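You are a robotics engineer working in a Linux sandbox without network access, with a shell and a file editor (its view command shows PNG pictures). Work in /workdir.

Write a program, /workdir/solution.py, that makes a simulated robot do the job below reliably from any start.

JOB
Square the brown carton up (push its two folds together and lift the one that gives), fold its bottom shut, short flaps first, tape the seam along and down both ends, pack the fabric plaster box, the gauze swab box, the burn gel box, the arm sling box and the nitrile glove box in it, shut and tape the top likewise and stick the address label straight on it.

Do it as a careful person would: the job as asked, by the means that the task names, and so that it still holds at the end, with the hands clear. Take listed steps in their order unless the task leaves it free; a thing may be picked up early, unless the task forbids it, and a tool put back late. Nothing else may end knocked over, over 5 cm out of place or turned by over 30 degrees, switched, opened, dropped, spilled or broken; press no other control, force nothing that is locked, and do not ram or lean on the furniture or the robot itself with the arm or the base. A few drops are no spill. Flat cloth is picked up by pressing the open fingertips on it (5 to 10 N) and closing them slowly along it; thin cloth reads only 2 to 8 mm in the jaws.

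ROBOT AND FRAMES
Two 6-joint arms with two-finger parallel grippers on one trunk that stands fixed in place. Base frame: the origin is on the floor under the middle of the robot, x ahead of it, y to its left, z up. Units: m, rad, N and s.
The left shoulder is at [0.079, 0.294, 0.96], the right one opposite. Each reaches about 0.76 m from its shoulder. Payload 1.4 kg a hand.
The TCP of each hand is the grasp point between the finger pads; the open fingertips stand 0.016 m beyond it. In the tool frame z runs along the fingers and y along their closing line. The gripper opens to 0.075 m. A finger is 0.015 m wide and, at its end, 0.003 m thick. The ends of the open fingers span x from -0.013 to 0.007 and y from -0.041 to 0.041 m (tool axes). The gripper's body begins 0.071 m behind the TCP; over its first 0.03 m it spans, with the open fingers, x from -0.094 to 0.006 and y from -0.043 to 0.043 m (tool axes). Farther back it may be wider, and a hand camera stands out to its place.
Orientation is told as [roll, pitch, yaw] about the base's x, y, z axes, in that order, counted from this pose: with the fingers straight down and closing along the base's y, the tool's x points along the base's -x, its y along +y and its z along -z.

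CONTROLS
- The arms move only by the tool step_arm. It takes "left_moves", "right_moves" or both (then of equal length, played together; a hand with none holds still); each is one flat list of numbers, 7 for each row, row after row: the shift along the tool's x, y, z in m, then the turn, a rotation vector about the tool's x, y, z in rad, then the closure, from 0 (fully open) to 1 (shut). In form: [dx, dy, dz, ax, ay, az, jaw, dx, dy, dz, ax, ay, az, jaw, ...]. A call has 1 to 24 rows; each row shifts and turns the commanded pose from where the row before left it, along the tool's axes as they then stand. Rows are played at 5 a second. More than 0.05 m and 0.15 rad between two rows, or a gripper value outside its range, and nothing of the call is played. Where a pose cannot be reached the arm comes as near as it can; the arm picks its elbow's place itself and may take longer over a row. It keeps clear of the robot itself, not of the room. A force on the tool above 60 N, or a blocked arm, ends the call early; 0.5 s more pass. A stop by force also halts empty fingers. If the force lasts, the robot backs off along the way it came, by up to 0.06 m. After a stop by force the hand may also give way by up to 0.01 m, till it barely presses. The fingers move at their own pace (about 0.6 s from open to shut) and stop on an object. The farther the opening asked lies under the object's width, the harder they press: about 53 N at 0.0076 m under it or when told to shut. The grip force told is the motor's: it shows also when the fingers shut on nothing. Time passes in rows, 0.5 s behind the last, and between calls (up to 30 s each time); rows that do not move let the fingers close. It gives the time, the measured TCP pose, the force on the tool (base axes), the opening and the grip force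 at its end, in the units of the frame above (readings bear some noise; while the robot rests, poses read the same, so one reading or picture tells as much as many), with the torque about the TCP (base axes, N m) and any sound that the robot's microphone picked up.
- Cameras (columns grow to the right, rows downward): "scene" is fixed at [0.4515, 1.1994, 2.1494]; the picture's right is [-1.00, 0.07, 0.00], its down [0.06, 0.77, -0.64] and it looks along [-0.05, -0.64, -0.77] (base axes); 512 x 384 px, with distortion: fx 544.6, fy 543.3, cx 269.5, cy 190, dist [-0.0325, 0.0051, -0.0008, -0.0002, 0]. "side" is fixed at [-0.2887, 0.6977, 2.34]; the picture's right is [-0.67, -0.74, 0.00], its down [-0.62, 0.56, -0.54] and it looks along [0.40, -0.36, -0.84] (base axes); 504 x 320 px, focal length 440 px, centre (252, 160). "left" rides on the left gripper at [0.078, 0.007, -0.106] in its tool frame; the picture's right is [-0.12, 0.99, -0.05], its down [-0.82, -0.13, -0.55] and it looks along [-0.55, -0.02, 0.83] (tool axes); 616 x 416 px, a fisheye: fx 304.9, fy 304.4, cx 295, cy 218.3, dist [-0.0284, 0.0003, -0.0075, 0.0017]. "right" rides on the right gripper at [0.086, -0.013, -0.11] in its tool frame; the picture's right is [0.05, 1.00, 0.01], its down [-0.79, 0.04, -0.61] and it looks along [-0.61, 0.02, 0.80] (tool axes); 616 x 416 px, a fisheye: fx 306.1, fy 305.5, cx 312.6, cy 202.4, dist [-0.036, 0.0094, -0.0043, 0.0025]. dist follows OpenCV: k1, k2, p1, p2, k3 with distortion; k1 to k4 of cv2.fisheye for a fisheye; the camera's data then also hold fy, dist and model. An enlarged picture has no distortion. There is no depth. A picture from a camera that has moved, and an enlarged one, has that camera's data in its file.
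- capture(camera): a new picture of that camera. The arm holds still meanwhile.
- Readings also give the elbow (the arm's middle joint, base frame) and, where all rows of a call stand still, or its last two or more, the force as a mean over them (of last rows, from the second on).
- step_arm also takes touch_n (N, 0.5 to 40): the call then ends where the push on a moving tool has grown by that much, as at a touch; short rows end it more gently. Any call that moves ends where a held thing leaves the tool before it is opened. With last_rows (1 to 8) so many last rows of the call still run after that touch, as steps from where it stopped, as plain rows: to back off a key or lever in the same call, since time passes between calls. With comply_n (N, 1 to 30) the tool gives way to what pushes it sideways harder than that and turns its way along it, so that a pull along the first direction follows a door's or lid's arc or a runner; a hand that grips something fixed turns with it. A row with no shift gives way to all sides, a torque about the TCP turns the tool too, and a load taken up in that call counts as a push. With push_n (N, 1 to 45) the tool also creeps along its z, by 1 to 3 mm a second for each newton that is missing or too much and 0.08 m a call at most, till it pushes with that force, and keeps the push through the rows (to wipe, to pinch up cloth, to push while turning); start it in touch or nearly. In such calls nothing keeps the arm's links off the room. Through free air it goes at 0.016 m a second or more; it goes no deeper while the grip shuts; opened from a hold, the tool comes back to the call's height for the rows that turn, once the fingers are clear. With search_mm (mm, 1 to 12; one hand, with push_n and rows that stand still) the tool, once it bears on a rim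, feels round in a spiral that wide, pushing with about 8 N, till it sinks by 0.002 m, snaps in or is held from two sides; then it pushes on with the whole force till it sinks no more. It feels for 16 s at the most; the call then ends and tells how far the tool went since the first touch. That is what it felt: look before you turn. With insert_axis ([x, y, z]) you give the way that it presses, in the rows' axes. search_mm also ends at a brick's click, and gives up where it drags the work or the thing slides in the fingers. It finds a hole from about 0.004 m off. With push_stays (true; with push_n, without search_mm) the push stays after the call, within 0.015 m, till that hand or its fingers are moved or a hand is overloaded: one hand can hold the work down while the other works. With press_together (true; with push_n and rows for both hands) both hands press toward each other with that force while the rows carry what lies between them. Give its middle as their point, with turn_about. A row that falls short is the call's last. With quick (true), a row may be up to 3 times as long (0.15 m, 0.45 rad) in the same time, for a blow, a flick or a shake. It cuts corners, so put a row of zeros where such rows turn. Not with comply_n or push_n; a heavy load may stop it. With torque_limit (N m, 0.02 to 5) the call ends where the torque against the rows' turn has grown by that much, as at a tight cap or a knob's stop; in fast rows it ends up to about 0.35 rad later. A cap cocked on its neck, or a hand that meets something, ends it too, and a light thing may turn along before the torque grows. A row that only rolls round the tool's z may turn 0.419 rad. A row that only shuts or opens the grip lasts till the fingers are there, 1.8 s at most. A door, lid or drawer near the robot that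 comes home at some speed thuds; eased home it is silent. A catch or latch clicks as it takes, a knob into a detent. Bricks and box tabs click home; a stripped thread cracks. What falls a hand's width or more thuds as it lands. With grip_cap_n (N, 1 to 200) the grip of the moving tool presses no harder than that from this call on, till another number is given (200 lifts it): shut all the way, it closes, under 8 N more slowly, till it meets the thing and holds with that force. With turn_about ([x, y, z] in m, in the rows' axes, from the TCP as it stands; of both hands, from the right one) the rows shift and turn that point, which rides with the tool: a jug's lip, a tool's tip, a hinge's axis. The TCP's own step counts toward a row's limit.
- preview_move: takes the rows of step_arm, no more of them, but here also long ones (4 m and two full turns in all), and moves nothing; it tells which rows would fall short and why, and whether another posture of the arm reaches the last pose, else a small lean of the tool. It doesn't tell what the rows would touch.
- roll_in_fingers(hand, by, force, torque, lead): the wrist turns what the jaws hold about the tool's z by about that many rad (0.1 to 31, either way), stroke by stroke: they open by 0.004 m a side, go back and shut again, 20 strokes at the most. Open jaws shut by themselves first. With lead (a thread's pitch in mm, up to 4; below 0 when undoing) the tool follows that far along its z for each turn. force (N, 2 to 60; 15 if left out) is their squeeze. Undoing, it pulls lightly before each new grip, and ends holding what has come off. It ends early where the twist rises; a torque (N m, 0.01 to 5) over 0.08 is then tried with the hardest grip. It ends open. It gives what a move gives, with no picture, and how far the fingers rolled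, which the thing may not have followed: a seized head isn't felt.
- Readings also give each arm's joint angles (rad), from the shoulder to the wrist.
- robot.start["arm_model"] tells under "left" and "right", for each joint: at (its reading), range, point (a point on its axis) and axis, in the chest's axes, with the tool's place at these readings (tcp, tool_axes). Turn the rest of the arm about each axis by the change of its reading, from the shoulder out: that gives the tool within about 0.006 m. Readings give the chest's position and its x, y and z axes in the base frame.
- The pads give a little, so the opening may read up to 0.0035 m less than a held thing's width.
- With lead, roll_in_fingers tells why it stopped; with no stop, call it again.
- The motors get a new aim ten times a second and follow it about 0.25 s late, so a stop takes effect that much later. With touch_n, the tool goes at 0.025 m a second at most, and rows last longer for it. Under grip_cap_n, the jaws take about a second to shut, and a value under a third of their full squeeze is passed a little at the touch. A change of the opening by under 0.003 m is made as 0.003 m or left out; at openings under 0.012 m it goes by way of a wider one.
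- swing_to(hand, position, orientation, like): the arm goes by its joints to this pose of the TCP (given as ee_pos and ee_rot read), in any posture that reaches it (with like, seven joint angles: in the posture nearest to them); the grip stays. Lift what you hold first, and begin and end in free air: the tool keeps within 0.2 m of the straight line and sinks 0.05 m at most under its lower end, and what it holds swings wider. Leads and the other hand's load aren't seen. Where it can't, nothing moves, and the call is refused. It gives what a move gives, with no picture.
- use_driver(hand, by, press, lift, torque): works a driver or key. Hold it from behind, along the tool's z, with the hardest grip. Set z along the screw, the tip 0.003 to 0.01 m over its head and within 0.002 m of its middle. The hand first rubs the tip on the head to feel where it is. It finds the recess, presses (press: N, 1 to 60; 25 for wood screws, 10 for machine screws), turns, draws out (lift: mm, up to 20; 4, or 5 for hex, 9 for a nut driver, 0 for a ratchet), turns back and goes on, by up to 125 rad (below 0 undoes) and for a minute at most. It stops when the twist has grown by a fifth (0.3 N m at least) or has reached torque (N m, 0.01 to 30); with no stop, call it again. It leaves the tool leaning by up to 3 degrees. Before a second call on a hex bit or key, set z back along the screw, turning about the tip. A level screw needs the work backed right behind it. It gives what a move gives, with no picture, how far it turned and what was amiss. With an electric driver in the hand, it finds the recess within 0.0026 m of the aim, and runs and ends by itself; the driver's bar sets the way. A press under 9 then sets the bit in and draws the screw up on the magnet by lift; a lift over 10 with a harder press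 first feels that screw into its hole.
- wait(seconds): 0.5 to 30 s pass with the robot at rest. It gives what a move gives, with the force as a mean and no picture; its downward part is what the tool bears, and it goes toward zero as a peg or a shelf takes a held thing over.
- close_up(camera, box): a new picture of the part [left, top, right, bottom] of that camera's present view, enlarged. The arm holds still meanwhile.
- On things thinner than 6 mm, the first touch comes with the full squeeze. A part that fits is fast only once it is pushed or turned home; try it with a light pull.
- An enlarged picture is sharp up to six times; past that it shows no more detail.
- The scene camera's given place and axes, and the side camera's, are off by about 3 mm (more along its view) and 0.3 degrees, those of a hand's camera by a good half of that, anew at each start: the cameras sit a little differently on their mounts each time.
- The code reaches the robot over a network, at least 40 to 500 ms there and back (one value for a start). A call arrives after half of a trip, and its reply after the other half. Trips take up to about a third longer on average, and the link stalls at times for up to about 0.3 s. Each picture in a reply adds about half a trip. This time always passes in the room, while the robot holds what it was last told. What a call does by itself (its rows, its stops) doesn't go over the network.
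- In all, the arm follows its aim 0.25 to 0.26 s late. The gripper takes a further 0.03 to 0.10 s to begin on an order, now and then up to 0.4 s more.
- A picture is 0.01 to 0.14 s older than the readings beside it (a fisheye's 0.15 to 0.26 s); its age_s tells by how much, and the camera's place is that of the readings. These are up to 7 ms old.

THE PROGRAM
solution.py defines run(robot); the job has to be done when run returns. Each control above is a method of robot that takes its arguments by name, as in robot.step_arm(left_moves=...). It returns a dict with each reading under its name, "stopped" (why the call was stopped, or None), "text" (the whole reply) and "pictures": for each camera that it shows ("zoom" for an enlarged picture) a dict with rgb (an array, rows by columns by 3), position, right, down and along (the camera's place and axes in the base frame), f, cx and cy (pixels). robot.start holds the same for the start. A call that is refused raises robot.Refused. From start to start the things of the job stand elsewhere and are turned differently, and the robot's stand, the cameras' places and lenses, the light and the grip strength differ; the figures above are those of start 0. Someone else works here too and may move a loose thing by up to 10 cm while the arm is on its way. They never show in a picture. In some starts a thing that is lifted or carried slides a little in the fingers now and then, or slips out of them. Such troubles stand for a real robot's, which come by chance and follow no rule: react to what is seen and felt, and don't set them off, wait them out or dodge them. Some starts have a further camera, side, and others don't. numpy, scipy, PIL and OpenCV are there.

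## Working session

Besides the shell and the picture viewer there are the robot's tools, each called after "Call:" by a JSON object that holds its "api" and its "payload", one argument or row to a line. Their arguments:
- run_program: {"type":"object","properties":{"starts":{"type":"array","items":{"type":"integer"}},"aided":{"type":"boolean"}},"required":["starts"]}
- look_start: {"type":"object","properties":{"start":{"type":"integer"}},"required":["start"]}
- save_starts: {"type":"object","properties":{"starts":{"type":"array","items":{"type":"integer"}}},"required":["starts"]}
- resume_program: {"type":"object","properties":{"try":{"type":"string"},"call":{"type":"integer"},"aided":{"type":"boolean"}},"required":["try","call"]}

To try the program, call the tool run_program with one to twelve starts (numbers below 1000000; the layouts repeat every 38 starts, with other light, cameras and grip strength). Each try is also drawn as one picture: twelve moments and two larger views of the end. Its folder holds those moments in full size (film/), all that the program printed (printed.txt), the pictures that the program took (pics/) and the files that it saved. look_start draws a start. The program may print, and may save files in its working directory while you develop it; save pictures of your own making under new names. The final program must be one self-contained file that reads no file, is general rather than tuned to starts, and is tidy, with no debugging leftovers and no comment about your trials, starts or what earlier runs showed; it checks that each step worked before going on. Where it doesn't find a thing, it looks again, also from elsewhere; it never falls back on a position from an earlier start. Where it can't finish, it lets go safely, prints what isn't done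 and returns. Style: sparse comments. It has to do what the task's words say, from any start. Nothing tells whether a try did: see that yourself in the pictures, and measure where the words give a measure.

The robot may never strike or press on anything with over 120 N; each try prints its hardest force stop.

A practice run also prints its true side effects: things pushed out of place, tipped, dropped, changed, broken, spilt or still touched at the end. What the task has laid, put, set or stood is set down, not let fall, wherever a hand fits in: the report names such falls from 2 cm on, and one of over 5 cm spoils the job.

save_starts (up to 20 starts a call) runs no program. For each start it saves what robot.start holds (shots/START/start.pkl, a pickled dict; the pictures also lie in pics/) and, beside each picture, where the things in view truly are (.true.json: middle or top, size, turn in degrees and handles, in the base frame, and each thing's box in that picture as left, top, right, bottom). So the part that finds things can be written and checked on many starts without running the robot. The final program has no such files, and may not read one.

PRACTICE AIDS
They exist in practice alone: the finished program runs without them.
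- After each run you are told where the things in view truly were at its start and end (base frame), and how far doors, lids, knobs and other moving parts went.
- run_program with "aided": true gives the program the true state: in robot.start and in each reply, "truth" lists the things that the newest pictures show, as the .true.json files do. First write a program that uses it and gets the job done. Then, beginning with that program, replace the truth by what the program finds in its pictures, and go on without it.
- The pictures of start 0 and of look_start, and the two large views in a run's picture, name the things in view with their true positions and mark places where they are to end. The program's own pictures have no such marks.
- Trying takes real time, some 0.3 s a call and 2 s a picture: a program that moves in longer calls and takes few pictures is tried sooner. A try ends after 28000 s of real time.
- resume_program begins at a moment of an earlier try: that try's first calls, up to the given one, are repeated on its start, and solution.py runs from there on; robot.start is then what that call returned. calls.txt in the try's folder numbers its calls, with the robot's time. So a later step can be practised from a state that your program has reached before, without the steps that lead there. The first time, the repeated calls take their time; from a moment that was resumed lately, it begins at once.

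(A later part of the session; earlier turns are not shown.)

```bash
cd /workdir && cat src/20_rig.py src/40_plan.py
```

```text
# ---------------------------------------------------------------- moving

OPEN_WIDTH = 0.075
MOST_ROWS = 24
TIP = vec(0.005, 0, 0.016)


@dataclass
class Aim:
    """A true tool pose, the opening, and the force that a point of the tool is to exert there."""
    T: np.ndarray
    gap: float = None
    push: np.ndarray = field(default_factory=lambda: np.zeros(3))
    point: np.ndarray = field(default_factory=lambda: TIP)


class Hand(Arm):
    """An arm with its calibration, its last order and its last readings."""

    def __init__(self, name, start):
        model = start["arm_model"][name]
        super().__init__(vec(*model["point"][0][:2], model["point"][1][2]) + start["chest position"])
        self.name, self.side = name, 1 if name == "left" else -1
        self.offset, self.shift, self.flex, self.stiction = np.zeros(6), np.zeros(3), FLEX, STICTION
        self.heading, self.trim = np.zeros(6), np.zeros(6)
        self.carry()
        self.read(start)
        self.order, self.adrift = self.told, False
        self.goal = Aim(self.T, OPEN_WIDTH)
        self.lens = View(name, start["pictures"][name])
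        self.mount = inv(self.told) @ self.lens.told

    def read(self, reply):
        angles = Rotation.from_euler("xyz", reply[self.name + "_ee_rot"])
        self.told = pose(reply[self.name + "_ee_pos"] + self.shift, angles.as_matrix() @ DOWN)
        self.q = self.joints(self.told)[0]
        self.gap = reply[self.name + "_gripper_width"]

    def carry(self, thing=None, hold=pose()):
        """Note what the hand holds, and the tool's pose in that thing's frame."""
        self.thing, self.hold = thing, hold
        self.held = placed(inv(hold), thing.balls()) if thing else np.zeros((0, 4))
        self.load = (thing.mass if thing else 0.0, inv(hold)[:3, 3])

    @property
    def busy(self):
        return bool(self.thing or self.goal.push.any() or self.gap > self.goal.gap + 0.0015)

    @property
    def strain(self):
        """Joint torques from outside, as the joints' lag behind their order shows them."""
        return (self.q - self.joints(self.order)[0] + self.heading * self.stiction) * STIFFNESS

    @property
    def true_q(self):
        return self.q + self.offset + self.flex * (self.own_weight(self.q) + self.strain)

    @property
    def T(self):
        return self.tool(self.true_q)

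    def balls(self, q, gap=None):
        shoulder, elbow, pitch, _, _, tcp = self.links(q)
        tool = np.vstack([tool_balls(self.gap if gap is None else gap), self.held])
        return np.concatenate([placed(T, part) for T, part in zip((tcp, shoulder, elbow, pitch), (tool, *LIMBS))], axis=-2)

    def clearance(self, q, obstacles, gap=None, enough=0.05):
        balls = self.balls(q, gap)
        tool, shoulder = balls[:, 2:2 * len(FINGER) + len(PALM):4], inv(self.links(q)[0])
        own = OWN_ARM.distance(tool[..., :3] @ shoulder[:, :3, :3].mT + shoulder[:, None, :3, 3]) - tool[..., 3]
        return np.minimum(clearance(balls, obstacles, enough), own.min(axis=1))

    def obstacle(self, T=None, gap=None):
        balls = self.balls(self.true_q if T is None else self.joints(T)[0], gap)
        return Cluster(balls[(balls[:, 3] > 0.009) | (np.arange(len(balls)) % 3 == 0)])

    def weight(self, q):
        return self.torques(q, self.load[1], -9.81 * self.load[0] * Z)

    def weigh(self, centre):
        """The mass that hangs at a point of the tool."""
        per_kilo = self.torques(self.q, centre, -9.81 * Z) / (STICTION * STIFFNESS)
        return per_kilo @ (self.strain / (STICTION * STIFFNESS)) / (per_kilo @ per_kilo)

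    def levers(self, point):
        return np.column_stack([self.torques(self.q, point, axis) for axis in (X, Y, Z)])

    def felt(self, point=TIP):
        """The force on a point of the tool, without the load's weight."""
        trust = 1 / (STICTION * STIFFNESS)
        return np.linalg.lstsq(self.levers(point) * trust[:, None], (self.strain - self.weight(self.q)) * trust)[0]

    @property
    def miss(self):
        return at(self.goal.T, self.goal.point) - at(self.T, self.goal.point)

    def lacking(self):
        """The force that would take the tool's point to its goal."""
        levers = self.levers(self.goal.point)
        return np.linalg.solve(levers.T / STIFFNESS @ levers + np.eye(3) / 1500, self.miss)

    def orders(self, aims):
        """Poses to command so that the soft, sticky joints reach the aims."""
        out, last = [], self.joints(self.goal.T)[0]
        for goal in aims:
            q = self.joints(goal.T)[0]
            self.heading = np.clip(self.heading + (q - last) / 0.003, -1, 1)
            outside = self.weight(q) - self.torques(q, goal.point, goal.push)
            motor = q - self.offset - self.flex * (self.own_weight(q) + outside)
            motor += self.heading * self.stiction + self.trim - outside / STIFFNESS
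            out.append(self.tool(np.clip(motor, LOW + 0.004, HIGH - 0.004)))
            last = q
        return out

    def row(self, order, gap):
        step = inv(self.order) @ order
        self.order = order
        return [*step[:3, 3], *log(step[:3, :3]), np.clip(1 - gap / OPEN_WIDTH, 0, 1)]


def rows_of(start, aims, counts):
    """Aims for single rows: so many for each leg of the way."""
    out = []
    for goal, count in zip(aims, counts):
        goal = replace(goal, gap=start.gap if goal.gap is None else goal.gap)
        for share in np.arange(1, count + 1) / count:
            out.append(replace(goal, T=between(start.T, goal.T, share),
                               push=start.push + share * (goal.push - start.push)))
        start = goal
    return out


class Rig:
    """The robot, moved in true coordinates."""

    def __init__(self, robot):
        self.robot, self.heard = robot, ""
        self.left, self.right = self.hands = [Hand(name, robot.start) for name in ("left", "right")]
        self.fixed = {name: View(name, data) for name, data in robot.start["pictures"].items()
                      if name in ("scene", "side")}
        grey = np.vstack([hand.balls(hand.q) for hand in self.hands])
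        grey = grey[grey[:, 3] > 0.009, :3]
        for view in (*self.fixed.values(), self.left.lens, self.right.lens):
            if view.sees(grey).sum() > 10:
                view.cast = np.median(view.tones_at(view.pixels(grey[view.sees(grey)])), axis=0) * (0, 1, 1)

    def other(self, hand):
        return self.right if hand is self.left else self.left

    def call(self, name, **arguments):
        reply = getattr(self.robot, name)(**arguments)
        for hand in self.hands:
            if hand.name + "_ee_pos" in reply:
                hand.read(reply)
        self.heard += " " + str(reply.get("heard", ""))
        return reply

    def hears(self, sound):
        """Whether the sound came since this was last asked."""
        heard, self.heard = self.heard, ""
        return sound in heard

    def move(self, ways, speed=0.15, spin=0.55, rest=0, **options):
        """Move hands along their lists of aims, leg by leg together."""
        ways = {hand: [a if isinstance(a, Aim) else Aim(a) for a in way] for hand, way in ways.items()}
        legs = max(map(len, ways.values()))
        counts = np.ones(legs + rest, int)
        for hand, way in ways.items():
            way += way[-1:] * (len(counts) - len(way))
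            for k, (a, b) in enumerate(zip([hand.goal] + way, way)):
                far, angle = apart(a.T, b.T)
                counts[k] = max(counts[k], np.ceil(5 * max(far / speed, angle / spin, norm(b.push - a.push) / 8) - 1e-6))
        rows = {hand: rows_of(hand.goal, way, counts) for hand, way in ways.items()}
        orders = {hand: hand.orders(rows[hand]) for hand in ways}
        steps = []
        for k in range(counts.sum()):
            spans = {hand: (orders[hand][k - 1] if k else hand.order, orders[hand][k]) for hand in ways}
            parts = int(max(np.max(vec(*apart(*span)) / (0.049, 0.148)) for span in spans.values())) + 1
            steps += [{hand: (between(*spans[hand], (i + 1) / parts), rows[hand][k]) for hand in ways}
                      for i in range(parts)]
        for first in range(0, len(steps), MOST_ROWS):
            batch = steps[first:first + MOST_ROWS]
            before = {hand: (hand.order, hand.goal) for hand in ways}
            moves = {hand.name + "_moves": [float(x) for step in batch
                                            for x in hand.row(step[hand][0], step[hand][1].gap)] for hand in ways}
            reply = self.call("step_arm", **moves, **options)
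            stopped = reply["stopped"]
            for hand in ways:
                hand.goal = batch[-1][hand][1]
                if hand.name + " hand out of reach" in reply["text"]:
                    hand.adrift = True
                    stopped = stopped or (norm(hand.miss) > 0.012 and "a pose was out of reach")
            if stopped:
                self._stopped_in([before] + batch)
                raise Failed("a move was stopped: %s" % stopped)

    def _stopped_in(self, steps):
        step = min(steps, key=lambda s: sum(np.dot(apart(hand.told, s[hand][0]), (1, 0.1)) for hand in s))
        for hand in step:
            hand.order, hand.heading, hand.adrift = hand.told, np.zeros(6), True
            hand.goal = Aim(hand.T, step[hand][1].gap)

    def go(self, hand, *aims, **how):
        self.move({hand: aims}, **how)

    def lead(self, ways, most=6.0, sliding=False, speed=0.05):
        """Move against a resistance, leg by leg, making up the force that lacks; when sliding, only across the push."""
        extra = {hand: np.zeros(3) for hand in ways}
        for aims in zip(*ways.values()):
            for hand, goal in zip(ways, aims):
                extra[hand] -= sliding * unit(goal.push) * (extra[hand] @ unit(goal.push))
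                extra[hand] *= most / max(norm(extra[hand]), most)
            self.move({hand: [replace(goal, push=goal.push + extra[hand])] for hand, goal in zip(ways, aims)}, speed)
            for hand in ways:
                extra[hand] += 0.8 * hand.lacking()

    def grip(self, hand, gap, force=200):
        self.go(hand, replace(hand.goal, gap=gap), rest=3 if force == 200 else 7, grip_cap_n=force)
        return hand.gap

    def settle(self, hand, within=0.0015, point=TIP):
        """Take out what is left of the error, in free air."""
        for _ in range(3):
            if norm(at(hand.T, point) - at(hand.goal.T, point)) < within:
                break
            miss = hand.joints(hand.goal.T)[0] - hand.true_q
            short = miss * hand.heading > 0
            hand.trim += np.clip(miss, -0.05, 0.05) * (short | (np.abs(miss) > hand.stiction))
            hand.heading = np.where(~short & (np.abs(miss) > 0.003), 0.6 * np.sign(miss), hand.heading)
            self.go(hand, hand.goal, rest=1)

    def swing(self, hand, T):
        """Go by the joints; this also makes the commanded pose known again."""
        hand.trim = np.zeros(6)
        goal = Aim(T, hand.goal.gap)
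        order = hand.orders([goal])[0]
        angles = Rotation.from_matrix(order[:3, :3] @ DOWN).as_euler("xyz")
        try:
            reply = self.call("swing_to", hand=hand.name, position=(order[:3, 3] - hand.shift).tolist(),
                              orientation=angles.tolist())
        except self.robot.Refused:
            return False
        if reply["stopped"]:
            self._stopped_in([{hand: (order, goal)}])
            return False
        hand.order, hand.goal, hand.adrift = order, goal, False
        return True

    def camera(self, name):
        """The named camera's lens at its present, true pose."""
        for hand in self.hands:
            hand.lens.T = hand.T @ hand.mount
        camera = self.fixed.get(name) or getattr(self, name).lens
        camera.arms = [hand.obstacle() for hand in self.hands]
        return camera

    def look(self, name, points=None):
        """A whole picture, or an enlarged one of the part that holds the points (None if out of view)."""
        camera = self.camera(name)
        if points is None:
            view = View(name, self.call("capture", camera=name)["pictures"][name])
        else:
            pixels = camera.pixels(points)
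            low, high = np.maximum(pixels.min(axis=0) - 3, 0), np.minimum(pixels.max(axis=0) + 3, camera.size)
            if np.any(high - low < 12):
                return None
            try:
                reply = self.call("close_up", camera=name, box=[int(x) for x in (*low, *high)])
            except self.robot.Refused:
                return None
            view = View(name, reply["pictures"]["zoom"])
        view.T, view.cast, view.arms = camera.T, camera.cast, camera.arms
        return view


# ---------------------------------------------------------------- planning

TRUNK = [Block(pose((-0.07, 0, 0.86)), (0.44, 0.9, 0.1)), Block(pose((-0.07, 0, 0.45)), (0.36, 0.36, 0.8))]


def all_axes(step=0.22):
    """Tool axes spread evenly over the directions from straight down to a little above level."""
    out = []
    for tilt in np.arange(0, 1.75, step):
        for bearing in np.linspace(0, 2 * np.pi, max(1, round(2 * np.pi * np.sin(tilt) / step)), endpoint=False):
            lean = turn(turn(Z, bearing) @ Y, -tilt) @ DOWN
            out += list(lean @ turn(Z, np.arange(20) * np.pi / 10))
    return np.array(out)


ANY_AXES = all_axes()


def facing(direction, within):
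    return ANY_AXES[ANY_AXES[:, :, 2] @ unit(direction) > np.cos(within)]


def touching(place, axes, point=TIP):
    """Tool poses that bring a point of the tool to a place."""
    return pose(place, axes) @ pose(-np.asarray(point))


def pinches(places, closing, step=0.12):
    """Tool poses at the places that close along a direction."""
    axes = aim(closing, vec(0.31, 0.47, 0.83))[:, [1, 2, 0]] @ turn(Y, np.arange(0, 2 * np.pi, step))
    axes = np.vstack([axes, axes @ turn(Z, np.pi)])
    return pose(np.reshape(places, (-1, 1, 3)), axes).reshape(-1, 4, 4)


def unease(hand, T, obstacles, gap, room=0.015):
    """Cost of tool poses for being near joint limits or obstacles; over 100 where they cannot be taken."""
    q, margin = hand.joints(T)
    cost = np.where(margin > 0.05, 0.03 / np.maximum(margin, 0.05) ** 1.5 + 0.05 * norm(q[..., 4:]) ** 2, 1e4)
    usable = cost < 100
    if obstacles and usable.any():
        clear = hand.clearance(q[usable], obstacles, gap, room)
        cost[usable] += 4 * (1 - clear / room) ** 2 + 100 * (clear < 0)
    return cost


def best_way(hand, stations, gap, liking=0.0, room=0.015, steady=3.0):
    """One pose from each station's (poses, obstacles), turning little between them. Returns the poses and their cost."""
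    total, trail, last = None, [], None
    for T, obstacles in stations:
        if not len(T):
            return [], np.inf
        cost = unease(hand, T, obstacles, gap, room) + liking
        keep = np.argsort(cost)[:400]
        T, cost = T[keep], cost[keep]
        if last is None:
            total, back = cost, None
        else:
            turning = cdist(T[:, :3, :3].reshape(-1, 9), last[:, :3, :3].reshape(-1, 9)) / np.sqrt(2)
            through = total + steady * turning * (1 + 3 * turning)
            total, back = cost + through.min(axis=1), through.argmin(axis=1)
        trail.append((T, back))
        last = T
    k, way = total.argmin(), []
    for T, back in trail[::-1]:
        way.append(T[k])
        k = None if back is None else back[k]
    return way[::-1], total.min()


def feasible(plan, cost, what):
    if cost >= 100:
        raise NoRoom("there is no room to " + what)
    return plan


def passes(check, *arguments):
    try:
        check(*arguments)
    except NoRoom:
        return False
    return True


def route(hand, start, end, obstacles, room=0.025):
    """Joint angles along a free way from start to end, or None."""
    weights = vec(0.45, 0.4, 0.35, 0.25, 0.2, 0.1)
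    at_ends = np.minimum(hand.clearance(np.array([start, end]), obstacles) - 0.002, room)

    def free(q):
        needed = np.minimum((at_ends + 0.15 * cdist(q * weights, [start * weights, end * weights])).min(axis=1), room)
        return hand.clearance(q, obstacles) >= needed

    def line(a, b):
        return np.linspace(a, b, int(norm((b - a) * weights) / 0.012) + 2)

    if free(line(start, end)).all():
        return line(start, end)
    random = np.random.default_rng(0)
    backed = [hand.joints(shifted(T, up * Z) @ pose((0, 0, -back))) for T in hand.tool([start, end])
              for up, back in product((0, 0.03, 0.07, 0.14), (0, 0.03, 0.07, 0.12))]
    for count, spread in ((150, 0.3), (500, 0.55)):
        nodes = start + random.uniform(-0.15, 1.15, (count, 1)).clip(0, 1) * (end - start)
        nodes += random.normal(0, spread, (count, 6)) * random.uniform(0.2, 1, (count, 1))
        nodes = np.vstack([nodes.clip(LOW + 0.1, HIGH - 0.1)] + [q.clip(LOW + 0.05, HIGH - 0.05) for q, _ in backed])
        nodes = np.vstack([start, end, nodes[free(nodes) & (norm(hand.joints(hand.tool(nodes))[0] - nodes) < 1e-3)]])
        length = cdist(nodes * weights, nodes * weights) + 0.01
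        checked = set()
        for _ in range(2 * count):
            far, before = dijkstra(length, indices=1, return_predecessors=True)
            if np.isinf(far[0]):
                break
            path = [0]
            while path[-1] != 1:
                path.append(before[path[-1]])
            for a, b in zip(path, path[1:]):
                if (a, b) not in checked and not free(line(nodes[a], nodes[b])).all():
                    length[a, b] = length[b, a] = 0
                    break
                checked.add((a, b))
            else:
                return np.vstack([line(nodes[a], nodes[b]) for a, b in zip(path, path[1:])])
    return None


def travel(rig, hand, T, obstacles, gap=None):
    """Take a hand through free air to a pose."""
    if gap is not None and abs(gap - hand.goal.gap) > 0.002:
        rig.grip(hand, gap)
    obstacles = [*obstacles, *TRUNK, rig.other(hand).obstacle()]
    start = np.clip(hand.joints(hand.goal.T)[0], LOW, HIGH)
    way = route(hand, start, hand.joints(T)[0], obstacles)
    if way is None:
        raise NoRoom("the %s arm finds no free way" % hand.name)
    hand.trim = np.zeros(6)
    if hand.adrift:
        rig.swing(hand, hand.goal.T)
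    rig.go(hand, *hand.tool(way[:0:-3][::-1]), speed=0.15 if hand.thing else 0.22, spin=0.7)
    if hand.adrift:
        rig.swing(hand, T)


def way_out(hand, T, obstacles, gap=None, way=None, room=0.028):
    """Poses that lead from this one into free air, about backwards or about in a given direction."""
    leans = np.array([(0, 0, 1)] + [(r * np.cos(a), r * np.sin(a), 1) for r in (0.35, 0.9) for a in np.arange(8) * np.pi / 4])
    steps = 0.012 * leans @ aim(-T[:3, 2] if way is None else way, vec(0.31, 0.47, 0.83)).T
    poses, clear = [T], [-1.0]
    while clear[-1] < room and len(poses) < 20:
        wanted = shifted(poses[-1], steps)
        q = hand.joints(wanted)[0].clip(LOW + 0.04, HIGH - 0.04)
        free = hand.clearance(q, obstacles, gap, room)
        k = np.argmax(free - 0.004 * norm(leans[:, :2]) - 3 * norm((hand.tool(q) - wanted)[:, :3, 3]))
        poses.append(hand.tool(q[k]))
        clear.append(free[k])
    return poses[:np.argmax(clear) + 1]


def hover(rig, hand, T, obstacles, gap=None, way=None):
    """Travel to where the way out of a pose ends. Returns the way in."""
    poses = way_out(hand, T, [*obstacles, *TRUNK], gap, way)
    travel(rig, hand, poses[-1], obstacles, gap)
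    return poses[-2::-1]


def reach(rig, hand, T, obstacles, gap=None, way=None):
    rig.go(hand, *hover(rig, hand, T, obstacles, gap, way), speed=0.07)
    rig.settle(hand, 0.002)


def withdraw(rig, hand, obstacles, way=None):
    hand.trim = np.zeros(6)
    rig.go(hand, *way_out(hand, hand.goal.T, [*obstacles, *TRUNK], None, way)[1:], speed=0.085)


def make_way(rig, hand, obstacles):
    if norm((hand.goal.T - hand.park)[:3, 3]) > 0.01:
        travel(rig, hand, hand.park, obstacles)
```

```bash
cd /workdir && cat src/45_things.py src/47_bench.py
```

```text
# ---------------------------------------------------------------- the things

CARD = 0.003
LENGTH, WIDTH, FLAP = 0.22, 0.15, 0.076
HALF, HALF_WIDTH = 0.1135, 0.0785
LONG_PIVOT, SHORT_PIVOT = 0.0505, 0.047
WALLS = ("front", "right", "back", "left")
BOTTOM, TOP = -1, 1
FLAPS = list(product(WALLS, (BOTTOM, TOP)))
FLAT = np.pi / 2

BROWN = Colour((0.15, -0.24), (0.33, -0.52), 0.05)
WHITE = Colour((-0.01, -0.02), (0.04, -0.07), 0.05, 5.0)
RED = Colour((0.45, -0.07), (1.15, -0.15), 0.12)


def nudged(T, x):
    """Shifted by x[:3] and turned about z, y and x by as much as follows."""
    return pose(T[:3, 3] + x[:3], exp(np.r_[x[3:6], 0, 0][2::-1]) @ T[:3, :3])


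def doubt(place, shear=0.02, bottom=0.03, top=0.03):
    """How far a carton may be from where it is thought to be, and its flaps from their angles."""
    return vec(place, place, 0.001, 7 * place, shear, *[bottom, top] * 4)


def lowest(thing):
    return min(block.corners[:, 2].min() for block in thing.blocks())


def resting(thing, T, height):
    thing = replace(thing, T=T)
    return replace(thing, T=shifted(T, (height - lowest(thing)) * Z))


@dataclass
class Thing:
    """A rigid thing: the parts that have its colour, its other parts with clear edges, and the rest of its bulk."""
    name: str
    colour: Colour
    coloured: list
    plain: list = ()
    bulk: list = ()
    T: np.ndarray = field(default_factory=pose)
    mass: float = 0.0
    spread = vec(0.006, 0.006, 0.0007, 0.08)

    def _placed(self, parts):
        return [replace(part, T=self.T @ part.T) for part in parts]

    def painted(self):
        return self._placed(self.coloured)

    def shape(self):
        return self._placed([*self.coloured, *self.plain])

    def blocks(self):
        return self.shape() + self._placed(self.bulk)

    def varied(self, x):
        return replace(self, T=nudged(self.T, x))

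    @property
    def size(self):
        return self.coloured[0].size


class Box(Thing):
    opening, squeeze, half_turn = OPEN_WIDTH, 9.0, np.pi / 2

    def holds(self):
        """Tool poses across the box's width, in its frame, and how much each is disliked."""
        along, tilt = np.array(list(product((0, 0.14, 0.28, -0.22), np.arange(-8, 4) * 0.15))).T
        holds = pose(along[:, None] * self.size * X + (self.size[2] / 2 - 0.003) * Z, turn(Y, tilt) @ DOWN)
        return np.vstack([holds, pose(axes=turn(Z, np.pi)) @ holds]), np.tile(2 * np.abs(along) + np.sin(tilt) ** 2, 2)

    def balls(self):
        radius = self.size[2] / 2
        x, y, _ = np.maximum(self.size / 2 - 0.8 * radius, 0)
        return np.vstack([string((-x, side, 0), (x, side, 0), radius, 3) for side in (-y, y)])

    def varied(self, x):
        return replace(self, T=nudged(self.T, x[:6]), coloured=[Block(pose(), self.size * (1 + np.sum(x[6:])))])


class Gun(Thing):
    """The tape gun lies on its side: x runs to its nose, z up from the middle of the roll."""
    opening, squeeze, half_turn = 0.06, 200, np.pi

    def holds(self):
        """Those with the tool's x to the nose are fit for taping."""
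        tilt, flip = np.array(list(product((0.2, 0.35, 0.05, -0.15, 0.55, 0.75, -0.35), (1, -1)))).T
        return pose((-0.05, -0.017, -0.004), [aim(-Z + np.tan(t) * X, f * X) for t, f in zip(tilt, flip)]), 4 * (tilt - 0.2) ** 2

    def balls(self):
        return np.vstack([string((-0.14, -0.017, 0), (-0.04, -0.017, 0), 0.017, 5), string((0.1, -0.04, 0), (0.125, -0.045, 0), 0.033, 2),
                          [(*(ROLL + 0.026 * turn(Z, k * np.pi / 4) @ X), 0.033) for k in range(8)]])


class Label(Thing):
    """x runs from the free end to the end that rests on the feeder."""
    opening, squeeze, half_turn = 0.04, 200, np.pi / 2

    def holds(self):
        bearing, flip = np.array(list(product(np.arange(-0.9, 0.91, 0.15), (1, -1)))).T
        return pose((-0.045, 0, 0), [aim(turn(Z, b) @ X, f * turn(Z, b) @ Y) for b, f in zip(bearing, flip)]), 3 * bearing ** 2

    def balls(self):
        return np.vstack([string((-0.02, y, 0), (0.04, y, -0.025), 0.01, 3) for y in (-0.024, 0.024)])


@dataclass
class Carton:
    """x runs from the left wall to the right one, y to the front wall, z to the top; shear is 90 degrees when square."""
    T: np.ndarray
    shear: float = np.pi / 2
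    folds: dict = field(default_factory=dict)
    name, colour, half_turn, spread = "carton", BROWN, np.pi / 2, doubt(0.006)

    def wall(self, name):
        """A frame in the wall's middle with y outward and z to the top, and the wall's length."""
        slant = WIDTH * vec(np.cos(self.shear), -np.sin(self.shear), 0)
        corners = vec(-LENGTH / 2, WIDTH / 2, 0) + np.array([0 * X, LENGTH * X, LENGTH * X + slant, slant, 0 * X])
        a, b = corners[WALLS.index(name):][:2]
        return self.T @ pose((a + b) / 2, aim(Z, b - a)) @ pose((0, 0.002, 0)), norm(b - a)

    def flap(self, name, end, fold=None):
        """A frame in the middle of the flap's crease with y out of its outer face and z to its free edge."""
        T, length = self.wall(name)
        fold = self.folds.get((name, end), 0) if fold is None else fold
        pivot = LONG_PIVOT if length > 0.2 else SHORT_PIVOT
        return T @ pose((0, 0, end * pivot), np.diag([end, 1, end]) @ turn(X, fold)), length - 0.006

    def folds_at(self):
        """The middles of the two edges along which the carton was laid flat."""
        return at(self.T, [(-LENGTH / 2, WIDTH / 2, 0),
                           (LENGTH / 2 + WIDTH * np.cos(self.shear), WIDTH * (0.5 - np.sin(self.shear)), 0)])

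    def folded(self, end, **folds):
        return replace(self, folds={**self.folds, **{(name, end): fold for name, fold in folds.items()}})

    def panels(self):
        out = {}
        for name in WALLS:
            T, length = self.wall(name)
            out[name] = Block(T, vec(length, CARD, 2 * (LONG_PIVOT if length > 0.2 else SHORT_PIVOT)))
            for end in (BOTTOM, TOP):
                T, length = self.flap(name, end)
                out[name, end] = Block(T @ pose((0, 0, FLAP / 2)), vec(length, CARD, FLAP))
        return out

    def blocks(self, *touched, slack=0.012):
        return [replace(block, slack=slack * (key in touched)) for key, block in self.panels().items()]

    shape = painted = blocks

    def varied(self, x):
        folds = {flap: self.folds.get(flap, 0) + change for flap, change in zip(FLAPS, x[5:])}
        return Carton(nudged(self.T, x[:4]), self.shear + np.sum(x[4:5]), {**self.folds, **folds})


BOXES = [Box(name, colour, [Block(pose(), vec(*size))]) for name, colour, size in (
    ("nitrile glove box", Colour((0.13, 0.28), (0.32, 0.7)), (0.077, 0.046, 0.031)),
    ("arm sling box", Colour((-0.45, 0), (-1.1, 0)), (0.077, 0.05, 0.029)),
    ("burn gel box", RED, (0.091, 0.033, 0.029)),
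    ("fabric plaster box", Colour((0.27, -0.36), (0.6, -0.9)), (0.082, 0.048, 0.025)),
    ("gauze swab box", WHITE, (0.067, 0.052, 0.036)))]

ROLL, ROLLER, ROLLER_RADIUS = vec(0.0355, 0.01, 0), vec(0.1415, -0.049, 0), 0.012
GUN = Gun("tape gun", RED, [Block(pose((-0.0875, -0.017, 0.001)), vec(0.127, 0.021, 0.029)), Drum(pose(ROLL), vec(0.072, 0.072, 0.048))],
          [Drum(pose(ROLL), vec(0.107, 0.107, 0.048)), Drum(pose(ROLLER - 0.002 * Z), vec(0.023, 0.023, 0.052))],
          [Block(pose((0.11, -0.039, -0.002)), vec(0.08, 0.044, 0.054))], mass=0.48)
LABEL = Label("address label", WHITE, [Block(pose(), vec(0.096, 0.064, 0))])
FEEDER = Label("label feeder", WHITE, LABEL.coloured, [Block(pose((0.039, 0, -0.038)), vec(0.106, 0.118, 0.073))])
LEAFLET = Thing("leaflet", WHITE, [Block(pose(axes=turn(Y, 0.532)) @ pose((0, 0, 0.1505)), vec(0.002, 0.42, 0.301))], (),
                [Block(pose((0.105, 0, 0.01)), vec(0.18, 0.4, 0.02))])
TABLE = Thing("table", WHITE, [Block(pose(), vec(0.541, 1.096, 0))])


# ---------------------------------------------------------------- finding the things

IN_HAND = vec(0.004, 0.004, 0.004, 0.04, 0.04, 0.04)


def corners_of(parts, margin=0.0):
    return np.vstack([replace(part, size=part.size + 2 * margin).corners for part in parts])


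class Bench:
    """What is known of the table and the things on it."""

    def __init__(self, rig, views, points):
        self.rig, self.things, self.walls, self.zones, self.packed = rig, {}, [], [], {}
        self.area = Block(pose((0.6, 0, 0.8)), vec(1.0, 1.9, 0.8))
        self.table = np.percentile(points[np.all(np.abs(points - (0.45, 0, 0.75)) < (0.3, 0.6, 0.15), axis=1), 2], 25) - 0.015
        flat = Carton(pose(axes=aim(X, -Y)), rad(2))
        flat = self.discover(views, replace(flat, T=shifted(flat.T, -flat.folds_at().mean(axis=0))), 0.9, (0.006, 0.006, 0.006, 0.02))
        self.table = lowest(flat)

        chart = Chart(views, self.area, self.table, TRUNK, 0.02)
        tints = chart.tones[(chart.weights > 0.02) & (norm(chart.points - flat.T[:3, 3]) < 0.3), 1:]
        tint = np.median(tints[tints[:, 1] - tints[:, 0] > 0.12], axis=0)
        self.discover(views, replace(TABLE, colour=Colour(0.85 * tint, 1.3 * tint, 0.04)), 0.6, (0.01, 0.01, 0.001, 0.02))
        self.set_table(self.things.pop(TABLE.name))

        self.discover(views, LEAFLET, 0.8, (0.015, 0.015, 0.001, 0.04))
        self.discover(views, FEEDER, 1.2, (0.006, 0.006, 0.002, 0.08))
        self.discover(views, GUN, np.pi, (0.006, 0.006, 0.002, 0.05))
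        for box in BOXES:
            self.discover(views, box, np.pi / 2, (0.005, 0.005, 0.002, 0.1, 0, 0, 0.03))

    def set_table(self, top):
        """The table stands in a corner, with walls behind it and at its right end."""
        self.area = Block(top.T, top.size + 0.8 * Z)
        self.top = Block(pose((*top.T[:2, 3], self.table - 0.05), top.T[:3, :3]), top.size + 0.1 * Z)
        self.walls = [Block(top.T @ pose(side * (top.size / 2 + 0.05)), 3 - 2.9 * np.abs(side)) for side in (X, -Y)]
        choose_parking(self.rig, self.walls)

    @property
    def carton(self):
        return self.things[Carton.name]

    @property
    def gun(self):
        return self.things[GUN.name]

    @property
    def boxes(self):
        return [thing for thing in self.things.values() if isinstance(thing, Box)]

    def note(self, thing):
        self.things[thing.name] = thing
        return thing

    def others(self, *things):
        left_out = [thing.name for thing in (*things, *(hand.thing for hand in self.rig.hands)) if thing]
        return [block for name, thing in self.things.items() if name not in left_out for block in thing.blocks()]

    def room(self, *things):
        """All obstacles but the given things and those in the hands, the table first."""
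        return [self.top, *self.walls, *self.others(*things)]

    def kept_free(self, thing):
        return [zone for user, zone in self.zones if user != thing.name]

    def margin(self, points):
        """How far points are inside the table's edges."""
        return (self.top.size / 2 - np.abs(at(inv(self.top.T), points[..., :3])))[..., :2].min(axis=-1)

    def places(self, yaws, step=0.025):
        """Level frames all over the part of the table that is within reach."""
        spots = np.array(list(product(np.arange(0.22, 0.7, step), np.arange(-0.75, 0.75, step), [self.table])))
        return pose(spots[self.margin(spots) > 0.03, None], turn(Z, yaws)).reshape(-1, 4, 4)

    def fitted(self, views, thing, spread, trust=0.0):
        """The thing as the pictures show it, and how sure that is: 1 is enough. With trust, edges can make up for colour."""
        hiders = self.others(thing) + TRUNK
        found, support = fit(views, thing, np.asarray(spread), hiders)
        share = found.colour.share(views, found.painted(), hiders)
        if DEBUG: DEBUG(self, views, thing, found, support, share)
        return found, support / 0.27 * np.clip(share / 0.35, trust, 1)

    def likeliest(self, views, guesses, spread, trust=0.0):
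        return max((self.fitted(views, guess, spread, trust) for guess in guesses), key=lambda pair: pair[1])

    def candidates(self, views, thing, most_yaw):
        """Where on the table the thing may be, as it now stands but turned by up to so much."""
        thing = resting(thing, pose(axes=thing.T[:3, :3]), self.table)
        corners = corners_of(thing.painted())
        radius, low, high = norm(corners[:, :2]).max(), corners[:, 2].min(), corners[:, 2].max()
        cell = 0.005 if radius < 0.18 else 0.01
        levels = np.linspace(low, high, 3) if high - low > 0.07 else [min(part.corners[:, 2].max() for part in thing.painted())]
        charts = [Chart(views, self.area, level, self.others(thing) + TRUNK, cell) for level in levels]
        for T in search(charts, thing.colour, thing.painted(), np.arange(-most_yaw, most_yaw, 1.5 * cell / radius)):
            yield replace(thing, T=T @ thing.T)

    def discover(self, views, thing, most_yaw, spread):
        """Find a thing for the first time."""
        for side in (1, -1, 0):
            found, sure = self.likeliest(views, self.candidates(views, thing, most_yaw), spread)
            if sure >= 1:
                return self.note(found)
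            if side and LEAFLET.name in self.things:
                views += self.peek(replace(found, T=pose(at(self.area.T, (0, 0.35 * side, 0.03)))))
        raise Failed("the %s is not to be found" % thing.name)

    def pictures(self, guesses, margin):
        """Enlarged pictures of a thing from the cameras that have the best view of it."""
        points, hiders = edges_of(guesses[0].shape())[:, :3], self.others(guesses[0]) + TRUNK
        corners = np.vstack([corners_of(guess.shape(), margin) for guess in guesses])
        shares = {name: self.rig.camera(name).sees(points, hiders).mean() for name in (*self.rig.fixed, "left", "right")}
        views, total = [], 0.0
        for name in sorted(shares, key=lambda name: -shares[name] - 0.3 * (name in self.rig.fixed)):
            if shares[name] > 0.25 and total < 1.2:
                views.append(self.rig.look(name, corners))
                total += shares[name]
        return [view for view in views if view]

    def peek(self, thing):
        """Bring an empty hand's camera to where it has a new view of a thing. Returns the whole picture in a list."""
        middle, points, room = thing.T[:3, 3], edges_of(thing.shape())[::3, :3], self.room()
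        eyes = middle + np.array([turn(Z, bearing) @ vec(-out, 0, up) for bearing, (out, up)
                                  in product(np.arange(-1.8, 1.81, 0.45), ((0.1, 0.3), (0.22, 0.28), (0.33, 0.26)))])
        cameras = np.array([pose(eye, aim(middle - eye, Z) @ turn(Z, np.arange(12) * np.pi / 6) @ turn(X, -0.3)) for eye in eyes])
        hidden = [np.any([hider.hides(eye, points) for hider in self.others(thing)], axis=0).mean() for eye in eyes]
        plans = []
        for hand in self.rig.hands:
            T = cameras @ inv(hand.mount)
            cost = unease(hand, T, room + TRUNK + [self.rig.other(hand).obstacle()], OPEN_WIDTH, 0.05)
            cost += (20 * vec(*hidden) + 8 * (norm(eyes - hand.lens.T[:3, 3]) < 0.12))[:, None] + 100 * hand.busy
            plans.append((cost.min(), hand, T.reshape(-1, 4, 4)[cost.argmin()]))
        cost, hand, T = min(plans, key=lambda plan: plan[0])
        if cost >= 100:
            return []
        travel(self.rig, hand, T, room)
        self.rig.grip(hand, OPEN_WIDTH)
        return [self.rig.look(hand.name)]

    def glance(self, *guesses, spread=None):
        """Look at a thing where it should be, without moving. Returns it as it is, or None."""
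        spread = guesses[0].spread if spread is None else spread
        views = self.pictures(guesses, 0.01 + 2 * spread[0])
        found, sure = self.likeliest(views, guesses, spread, 0.5)
        if spread[0] > 0.008:
            found, sure = self.fitted(views, found, 0.5 * spread, 0.5)
        return found if sure >= 1 else None

    def seek(self, *guesses, spread=None):
        """Search the table for a thing, if need be from other places."""
        spread = guesses[0].spread if spread is None else spread
        for attempt in range(4):
            if attempt:
                self.peek(guesses[0])
            near = Block(pose(guesses[0].T[:3, 3]), vec(0.45, 0.45 + 0.3 * attempt, 0.1)).corners
            views = [self.rig.look(name, near) for name in self.rig.fixed] + [self.rig.look(hand.name) for hand in self.rig.hands]
            views = [view for view in views if view]
            candidates = [candidate for guess in guesses for candidate in self.candidates(views, guess, guess.half_turn)]
            best, sure = self.likeliest(views, [guesses[0], *candidates], spread)
            found = sure > 0.7 and self.glance(best, spread=spread)
            if found:
                return self.note(found)
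        raise Failed("the %s is not to be found" % guesses[0].name)

    def find(self, *guesses, spread=None):
        return self.note(self.glance(*guesses, spread=spread) or self.seek(*guesses, spread=spread))

    def confirm(self, thing):
        """Find a thing again just before it is touched."""
        found = self.find(thing)
        if np.any(vec(*apart(found.T, thing.T)) > (0.015, 0.15)):
            raise Moved("the %s is no longer where it was" % thing.name)
        return found

    def see_held(self, hand):
        """Check how a thing sits in the fingers."""
        if hand.gap < 0.5 * hand.thing.size[1]:
            raise Failed("the %s has slipped out of the fingers" % hand.thing.name)
        found = self.glance(replace(hand.thing, T=hand.T @ inv(hand.hold)), spread=IN_HAND)
        if found:
            hand.hold = inv(found.T) @ hand.T

    def review(self):
        """Look whether the loose things are still where they were."""
        views = [self.rig.look(name) for name in (*self.rig.fixed, "left", "right")]
        for thing in (self.gun, *self.boxes):
            hiders, points = self.others(thing) + TRUNK, edges_of(thing.painted())[:, :3]
            clear = [view for view in views if view.sees(points, hiders).mean() > 0.7]
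            if clear and thing.colour.share(clear, thing.painted(), hiders) < 0.2:
                self.find(thing)
```

```bash
cd /workdir && cat src/50_handling.py src/55_square.py
```

```text
# ---------------------------------------------------------------- taking and laying

HANDY = 14.0


def least(costs):
    return np.unravel_index(costs.argmin(), costs.shape)


def grasp_costs(rig, thing, places, room, gap=None):
    """Costs by place, hand and hold. The first obstacle is what the thing rests on."""
    holds, dislike = thing.holds()
    obstacles = room and eased(room[:1], 0.01) + room[1:] + TRUNK
    return np.stack([unease(hand, places[..., None, :, :] @ holds, obstacles, gap or thing.opening) + dislike
                     for hand in rig.hands], axis=-2)


def find_place(rig, bench, thing, first, then, room, shunned=()):
    """Where to lay a thing, given what each grasp costs before and after. Returns the place, the grasp and the cost."""
    places = bench.places(np.arange(-thing.half_turn, thing.half_turn, np.pi / 12)) @ pose((thing.T[2, 3] - bench.table) * Z)
    balls = placed(places, thing.balls())
    clear = clearance(balls, room[1:], 0.04)
    cost = 4 * (1 - clear / 0.04) ** 2 + 3 * norm((places - thing.T)[:, :3, 3]) + 3 * (bench.margin(balls).min(axis=1) < 0.03)
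    cost += sum(2.0 * (clearance(balls, other.blocks()) < 0.02) for other in shunned)
    fit_ones = (clear > 0.012) & (bench.margin(places[:, :3, 3]) > 0.04) & (bench.margin(balls).min(axis=1) > -0.01)
    places, cost = feasible(places[fit_ones], 100 * ~fit_ones.any(), "lay down the " + thing.name), cost[fit_ones]
    for obstacles, most, chance in (([], 300, 3), (room, 1, 0)):
        grasps = grasp_costs(rig, thing, places, obstacles)
        total = cost + (grasps + first).min(axis=(1, 2)) + (grasps + then).min(axis=(1, 2))
        keep = np.argsort(total + chance * np.random.default_rng(0).random(len(total)))[:most]
        places, cost = places[keep], cost[keep]
    return places[0], least(grasps[keep[0]] + first), total.min()


def take(rig, bench, thing, grasp):
    hand, hold = rig.hands[grasp[0]], thing.holds()[0][grasp[1]]
    make_way(rig, rig.other(hand), bench.room())
    hover(rig, hand, thing.T @ hold, bench.room(), thing.opening)
    thing = bench.confirm(thing)
    reach(rig, hand, thing.T @ hold, bench.room(), thing.opening)
    if abs(rig.grip(hand, 0, thing.squeeze) + 0.001 - thing.size[1]) > 0.006:
        raise Failed("the %s was not gripped" % thing.name)
    hand.carry(thing, hold)
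    rig.go(hand, shifted(hand.goal.T, 0.015 * Z), speed=0.04)
    withdraw(rig, hand, bench.room(), way=Z)
    if thing.mass:
        rig.go(hand, shifted(hand.goal.T, 0.015 * Z), speed=0.05, rest=2)
        hand.load = (np.clip(hand.weigh(hand.load[1]), 0.6 * thing.mass, 1.5 * thing.mass), hand.load[1])
    return hand


def lay(rig, bench, hand, place):
    thing, room = replace(hand.thing, T=place), bench.room()
    hover(rig, hand, place @ hand.hold, room, way=Z)
    bench.see_held(hand)
    reach(rig, hand, shifted(place, 0.003 * Z) @ hand.hold, room, way=Z)
    down = place @ hand.hold
    rig.go(hand, down, speed=0.02)
    hand.carry()
    rig.go(hand, down, rest=2)
    rig.grip(hand, min(hand.gap + (0.03 if thing.mass else 0.009), OPEN_WIDTH))
    bench.note(thing)
    withdraw(rig, hand, bench.room(), way=Z)


def shove(rig, bench, thing, spot, step, down, lean):
    """Set shut fingertips on a spot, pressing down with a force, and take the thing a step along the table."""
    moved, room = replace(thing, T=shifted(thing.T, step)), bench.room(thing)
    stations = [(touching(place, facing(-Z, lean)), eased(room[:1] + state.blocks(), 0.008) + room[1:] + TRUNK)
                for place, state in ((spot, thing), (spot + step, moved))]
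    way, cost, hand = min(((*best_way(hand, stations, 0, steady=20), hand) for hand in rig.hands), key=lambda plan: plan[1])
    start, end = feasible(way, cost, "reach the " + thing.name)
    make_way(rig, rig.other(hand), bench.room())
    reach(rig, hand, shifted(start, 0.025 * Z), bench.room(), 0, way=Z)
    bench.confirm(thing)
    rig.go(hand, start, Aim(start, 0, -down * Z), Aim(end, 0, down * (unit(step) / 2 - Z)), shifted(end, 0.004 * Z), speed=0.04)
    bench.note(moved)
    withdraw(rig, hand, bench.room(), way=Z)
    return bench.seek(moved)


def draw_nearer(rig, bench, box):
    """Press on a box's nearer end and slide it towards the shoulder; it swings round behind the fingertips."""
    shoulder = min((hand.base for hand in rig.hands), key=lambda base: norm(base - box.T[:3, 3]))
    spot = min(at(box.T, box.size * [(0.25, 0, 0.5), (-0.25, 0, 0.5)]), key=lambda point: norm(point - shoulder))
    steps = turn(Z, vec(0, 0.4, -0.4, 0.8, -0.8)) @ unit((shoulder - spot) * (1, 1, 0)) * vec(0.1, 0.07, 0.04)[:, None, None]
    steps = steps.reshape(-1, 3)
    swept = np.concatenate([placed(shifted(box.T, share * steps), box.balls()) for share in (0.5, 1)], axis=1)
    return shove(rig, bench, box, spot, steps[clearance(swept, bench.others(box), 0.025).argmax()], 4, 1.3)


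def bring_within_reach(rig, bench):
    for _ in range(3):
        for box in bench.boxes:
            if grasp_costs(rig, box, box.T, [bench.top]).min() > 100:
                passes(draw_nearer, rig, bench, box)


def put_aside(rig, bench, thing, then):
    """Lay a thing on a free place that suits the next grasp, or at least bring it within reach."""
    first = grasp_costs(rig, thing, thing.T, bench.room(thing))
    if first.min() > 100 and isinstance(thing, Box):
        return draw_nearer(rig, bench, thing)
    place, grasp, cost = find_place(rig, bench, thing, first, then, bench.room(thing) + bench.kept_free(thing))
    lay(rig, bench, take(rig, bench, thing, feasible(grasp, cost, "move the " + thing.name)), place)


def fetch(rig, bench, thing, then):
    """Take a thing with a grasp that costs little afterwards, laying it down in between if need be. Returns the grasp."""
    for limit in (HANDY, 100, 100, 100):
        thing = bench.things[thing.name]
        total = grasp_costs(rig, thing, thing.T, bench.room(thing)) + then
        if total.min() < min(limit + then.min(), 100):
            take(rig, bench, thing, least(total))
            return least(total)
        put_aside(rig, bench, thing, then)
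    raise Failed("the %s cannot be taken as needed" % thing.name)


def bring(rig, bench, thing, places, costs):
    """Bring a thing to one of the places, whose costs are given by place, hand and hold."""
    hand, hold = fetch(rig, bench, thing, feasible(costs.min(axis=0), costs.min(), "lay down the " + thing.name))
    lay(rig, bench, rig.hands[hand], places[costs[:, hand, hold].argmin()])


def put_down(rig, bench, hand):
    """Lay what a hand holds on the nearest free place where it can be taken again."""
    thing = hand.thing
    first = np.full((2, len(thing.holds()[0])), 1e4)
    first[rig.hands.index(hand), norm((thing.holds()[0] - hand.hold).reshape(-1, 16)).argmin()] = 0
    place, _, cost = find_place(rig, bench, thing, first, 0, bench.room() + bench.kept_free(thing))
    lay(rig, bench, hand, place if cost < 100 else thing.T)


def stand_clear(rig, bench):
    passes(make_way, rig, rig.right, bench.room())
    for hand in rig.hands:
        make_way(rig, hand, bench.room())


def let_go(rig, bench):
    """Take both hands off the work and park them, empty."""
    rig.move({hand: [hand.T] for hand in rig.hands}, 0.04)
    for hand in rig.hands:
        if hand.thing and hand.gap < 0.5 * hand.thing.size[1]:
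            bench.note(replace(hand.thing, T=shifted(hand.thing.T, (hand.T - hand.thing.T)[:3, 3] * (1, 1, 0))))
            hand.carry()
        if not hand.thing and hand.busy:
            rig.grip(hand, min(hand.gap + 0.02, OPEN_WIDTH))
        withdraw(rig, hand, bench.room() + [rig.other(hand).obstacle()], way=0.5 * Z - hand.T[:3, 2])
    for hand in sorted(rig.hands, key=lambda hand: hand.busy):
        if hand.thing:
            put_down(rig, bench, hand)
        make_way(rig, hand, bench.room())


# ---------------------------------------------------------------- squaring the carton

CREASE = 0.35
TIP_THICKNESS = 0.0032


def corner_first(push, side):
    """Tool axes that lead with the front corner of one fingertip."""
    x, y, z = (ANY_AXES.mT @ push).T * vec(1, side, 1)[:, None]
    return ANY_AXES[(x > 0.15) & (y > 0.15) & (z - 0.14 * y > 0.1)]


def tip_corner(hand, gap):
    return vec(0.007, -hand.side * (gap / 2 + TIP_THICKNESS), 0.016)


def opening_stages(carton):
    """The lying carton as it slides to the right and opens, to a little past square."""
    shears = [carton.shear] + [shear for shear in rad([32, 60, 85, 108]) if shear > carton.shear + 0.2]
    slides = 0.075 * (np.cos(carton.shear) - np.maximum(np.cos(shears), 0))
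    return [replace(carton, T=carton.T @ pose(slide * X), shear=shear) for slide, shear in zip(slides, shears)]


def fold_way(hand, stages, room):
    """Poses that keep a fingertip's corner in a fold. At first the other finger rests on the table and sets its height."""
    k, side = (1 - hand.side) // 2, -hand.side
    height = stages[0].folds_at()[k, 2] - stages[0].folds_at()[0, 2] + 0.0035
    height *= height < 0.025
    gap = max(height / 0.45 - 2 * TIP_THICKNESS, 0)
    stations = []
    for stage in stages:
        fold, opposite = stage.folds_at()[[k, 1 - k]]
        axes = corner_first(unit((opposite - fold) * (1, 1, k)), side)
        if stage is stages[0] and height:
            rise = side * axes[:, 2, 1]
            axes = axes[(rise > 0.3 + 0.2 * (1 - k)) & (rise < 0.6) & (axes[:, 2, 0] < -0.05)]
        stations.append((touching(fold, axes, tip_corner(hand, gap)), eased(room[:1] + stage.blocks(), 0.004) + room[1:] + TRUNK))
    way, cost = best_way(hand, stations, gap, room=0.008)
    return way, k * max(height / (side * way[0][2, 1] + 1e-9) - 2 * TIP_THICKNESS, 0), cost


def push_folds(rig, bench, force, most):
    """Push the folds together, lifting the right one, and bend the carton on to the given shear, since it springs back."""
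    left, right = rig.hands
    room, stages = bench.room(Carton), opening_stages(bench.carton)
    along, axes, corners = bench.carton.T[:3, 0], {}, {}

    def aims(n, push, off=0.0, down=0.0, lift=0.0):
        folds = stages[n].folds_at()
        return {hand: [Aim(touching(fold - off * hand.side * along + lift * Z, axes[hand][n], corners[hand]), None,
                           push * hand.side * unit(folds[1] - folds[0]) - down * (fold[2] < bench.table + 0.025) * Z, corners[hand])]
                for hand, fold in zip(rig.hands, folds) if hand in axes}

    for hand in rig.hands:
        way, gap, cost = fold_way(hand, stages, room)
        axes[hand] = [T[:3, :3] for T in feasible(way, cost, "push the carton's folds")]
        corners[hand] = tip_corner(hand, rig.grip(hand, gap))
        reach(rig, hand, aims(0, 0, 0.008, lift=0.03)[hand][0].T, bench.room(), way=Z)
    stages = opening_stages(bench.confirm(bench.carton))
    rig.move(aims(0, 0, 0.008, lift=0.008), speed=0.05)
    for hand in rig.hands:
        rig.settle(hand, 0.002)
    rig.move(aims(0, 0, 0.008, 4), speed=0.03)
    for n, stage in enumerate(stages):
        lever = LENGTH * WIDTH * np.sin(stage.shear) / norm(np.subtract(*stage.folds_at()))
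        push = force if stage.shear < rad(40) else CREASE / lever
        if n == 0:
            rig.move(aims(0, 0.4 * push, 0, 3), speed=0.02)
        rig.move(aims(n, push, lift=0.003 * (n > 0)), speed=0.06 if n else 0.02)

    last = stages[-1]
    hinge, fold = at(last.T, (LENGTH / 2, WIDTH / 2, 0)), at(right.goal.T, corners[right])

    def bent(shear, down):
        place = hinge + turn(last.T[:3, 2], last.shear - shear) @ (fold - hinge)
        return Aim(touching(place, axes[right][-1], corners[right]), None, -down * (Z + 0.2 * along), corners[right])

    bench.note(replace(last, shear=rad(88)))
    rig.go(right, bent(rad(115), 5), speed=0.04)
    rig.go(left, left.goal.T)
    withdraw(rig, left, room + replace(last, shear=rad(135)).blocks(), way=0.3 * Z - along)
    rig.go(right, bent(rad(125), 4), bent(most, 5), speed=0.04, rest=12)
    rig.go(right, bent(rad(120), 1.5), bent(rad(105), 1), bent(rad(90), 0), speed=0.04)
    withdraw(rig, right, bench.room(), way=Z + along)
    stand_clear(rig, bench)
    bench.find(bench.carton, *stages[-3::-1], spread=doubt(0.012, 0.12))


def shift_flat(rig, bench, goal):
    """Push the flat carton to the right and away from the robot, as far as it lies short of a place."""
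    for axis in (0, 2):
        way, (first, second) = bench.carton.T[:3, axis], bench.carton.folds_at()
        lacking = (goal - bench.carton.T[:3, 3]) @ way
        if lacking > 0.015:
            spot = (first if axis == 0 else (first + second) / 2 - (LONG_PIVOT + FLAP) * way) - 0.012 * way
            overhangs = bench.margin(spot) < 0.01
            shove(rig, bench, bench.carton, vec(*spot[:2], bench.table + 0.004 * overhangs), (lacking + 0.008) * way, 2 * (not overhangs), 0.5)


def square(rig, bench):
    force, most = 14.0, rad(136)
    for _ in range(4):
        push_folds(rig, bench, force, most)
        if bench.carton.shear > rad(82):
            return
        if bench.carton.shear > rad(68):
            most = min(most + 1.2 * (FLAT - bench.carton.shear), rad(155))
        else:
            force += 3
    raise Failed("the carton does not stay square")
```

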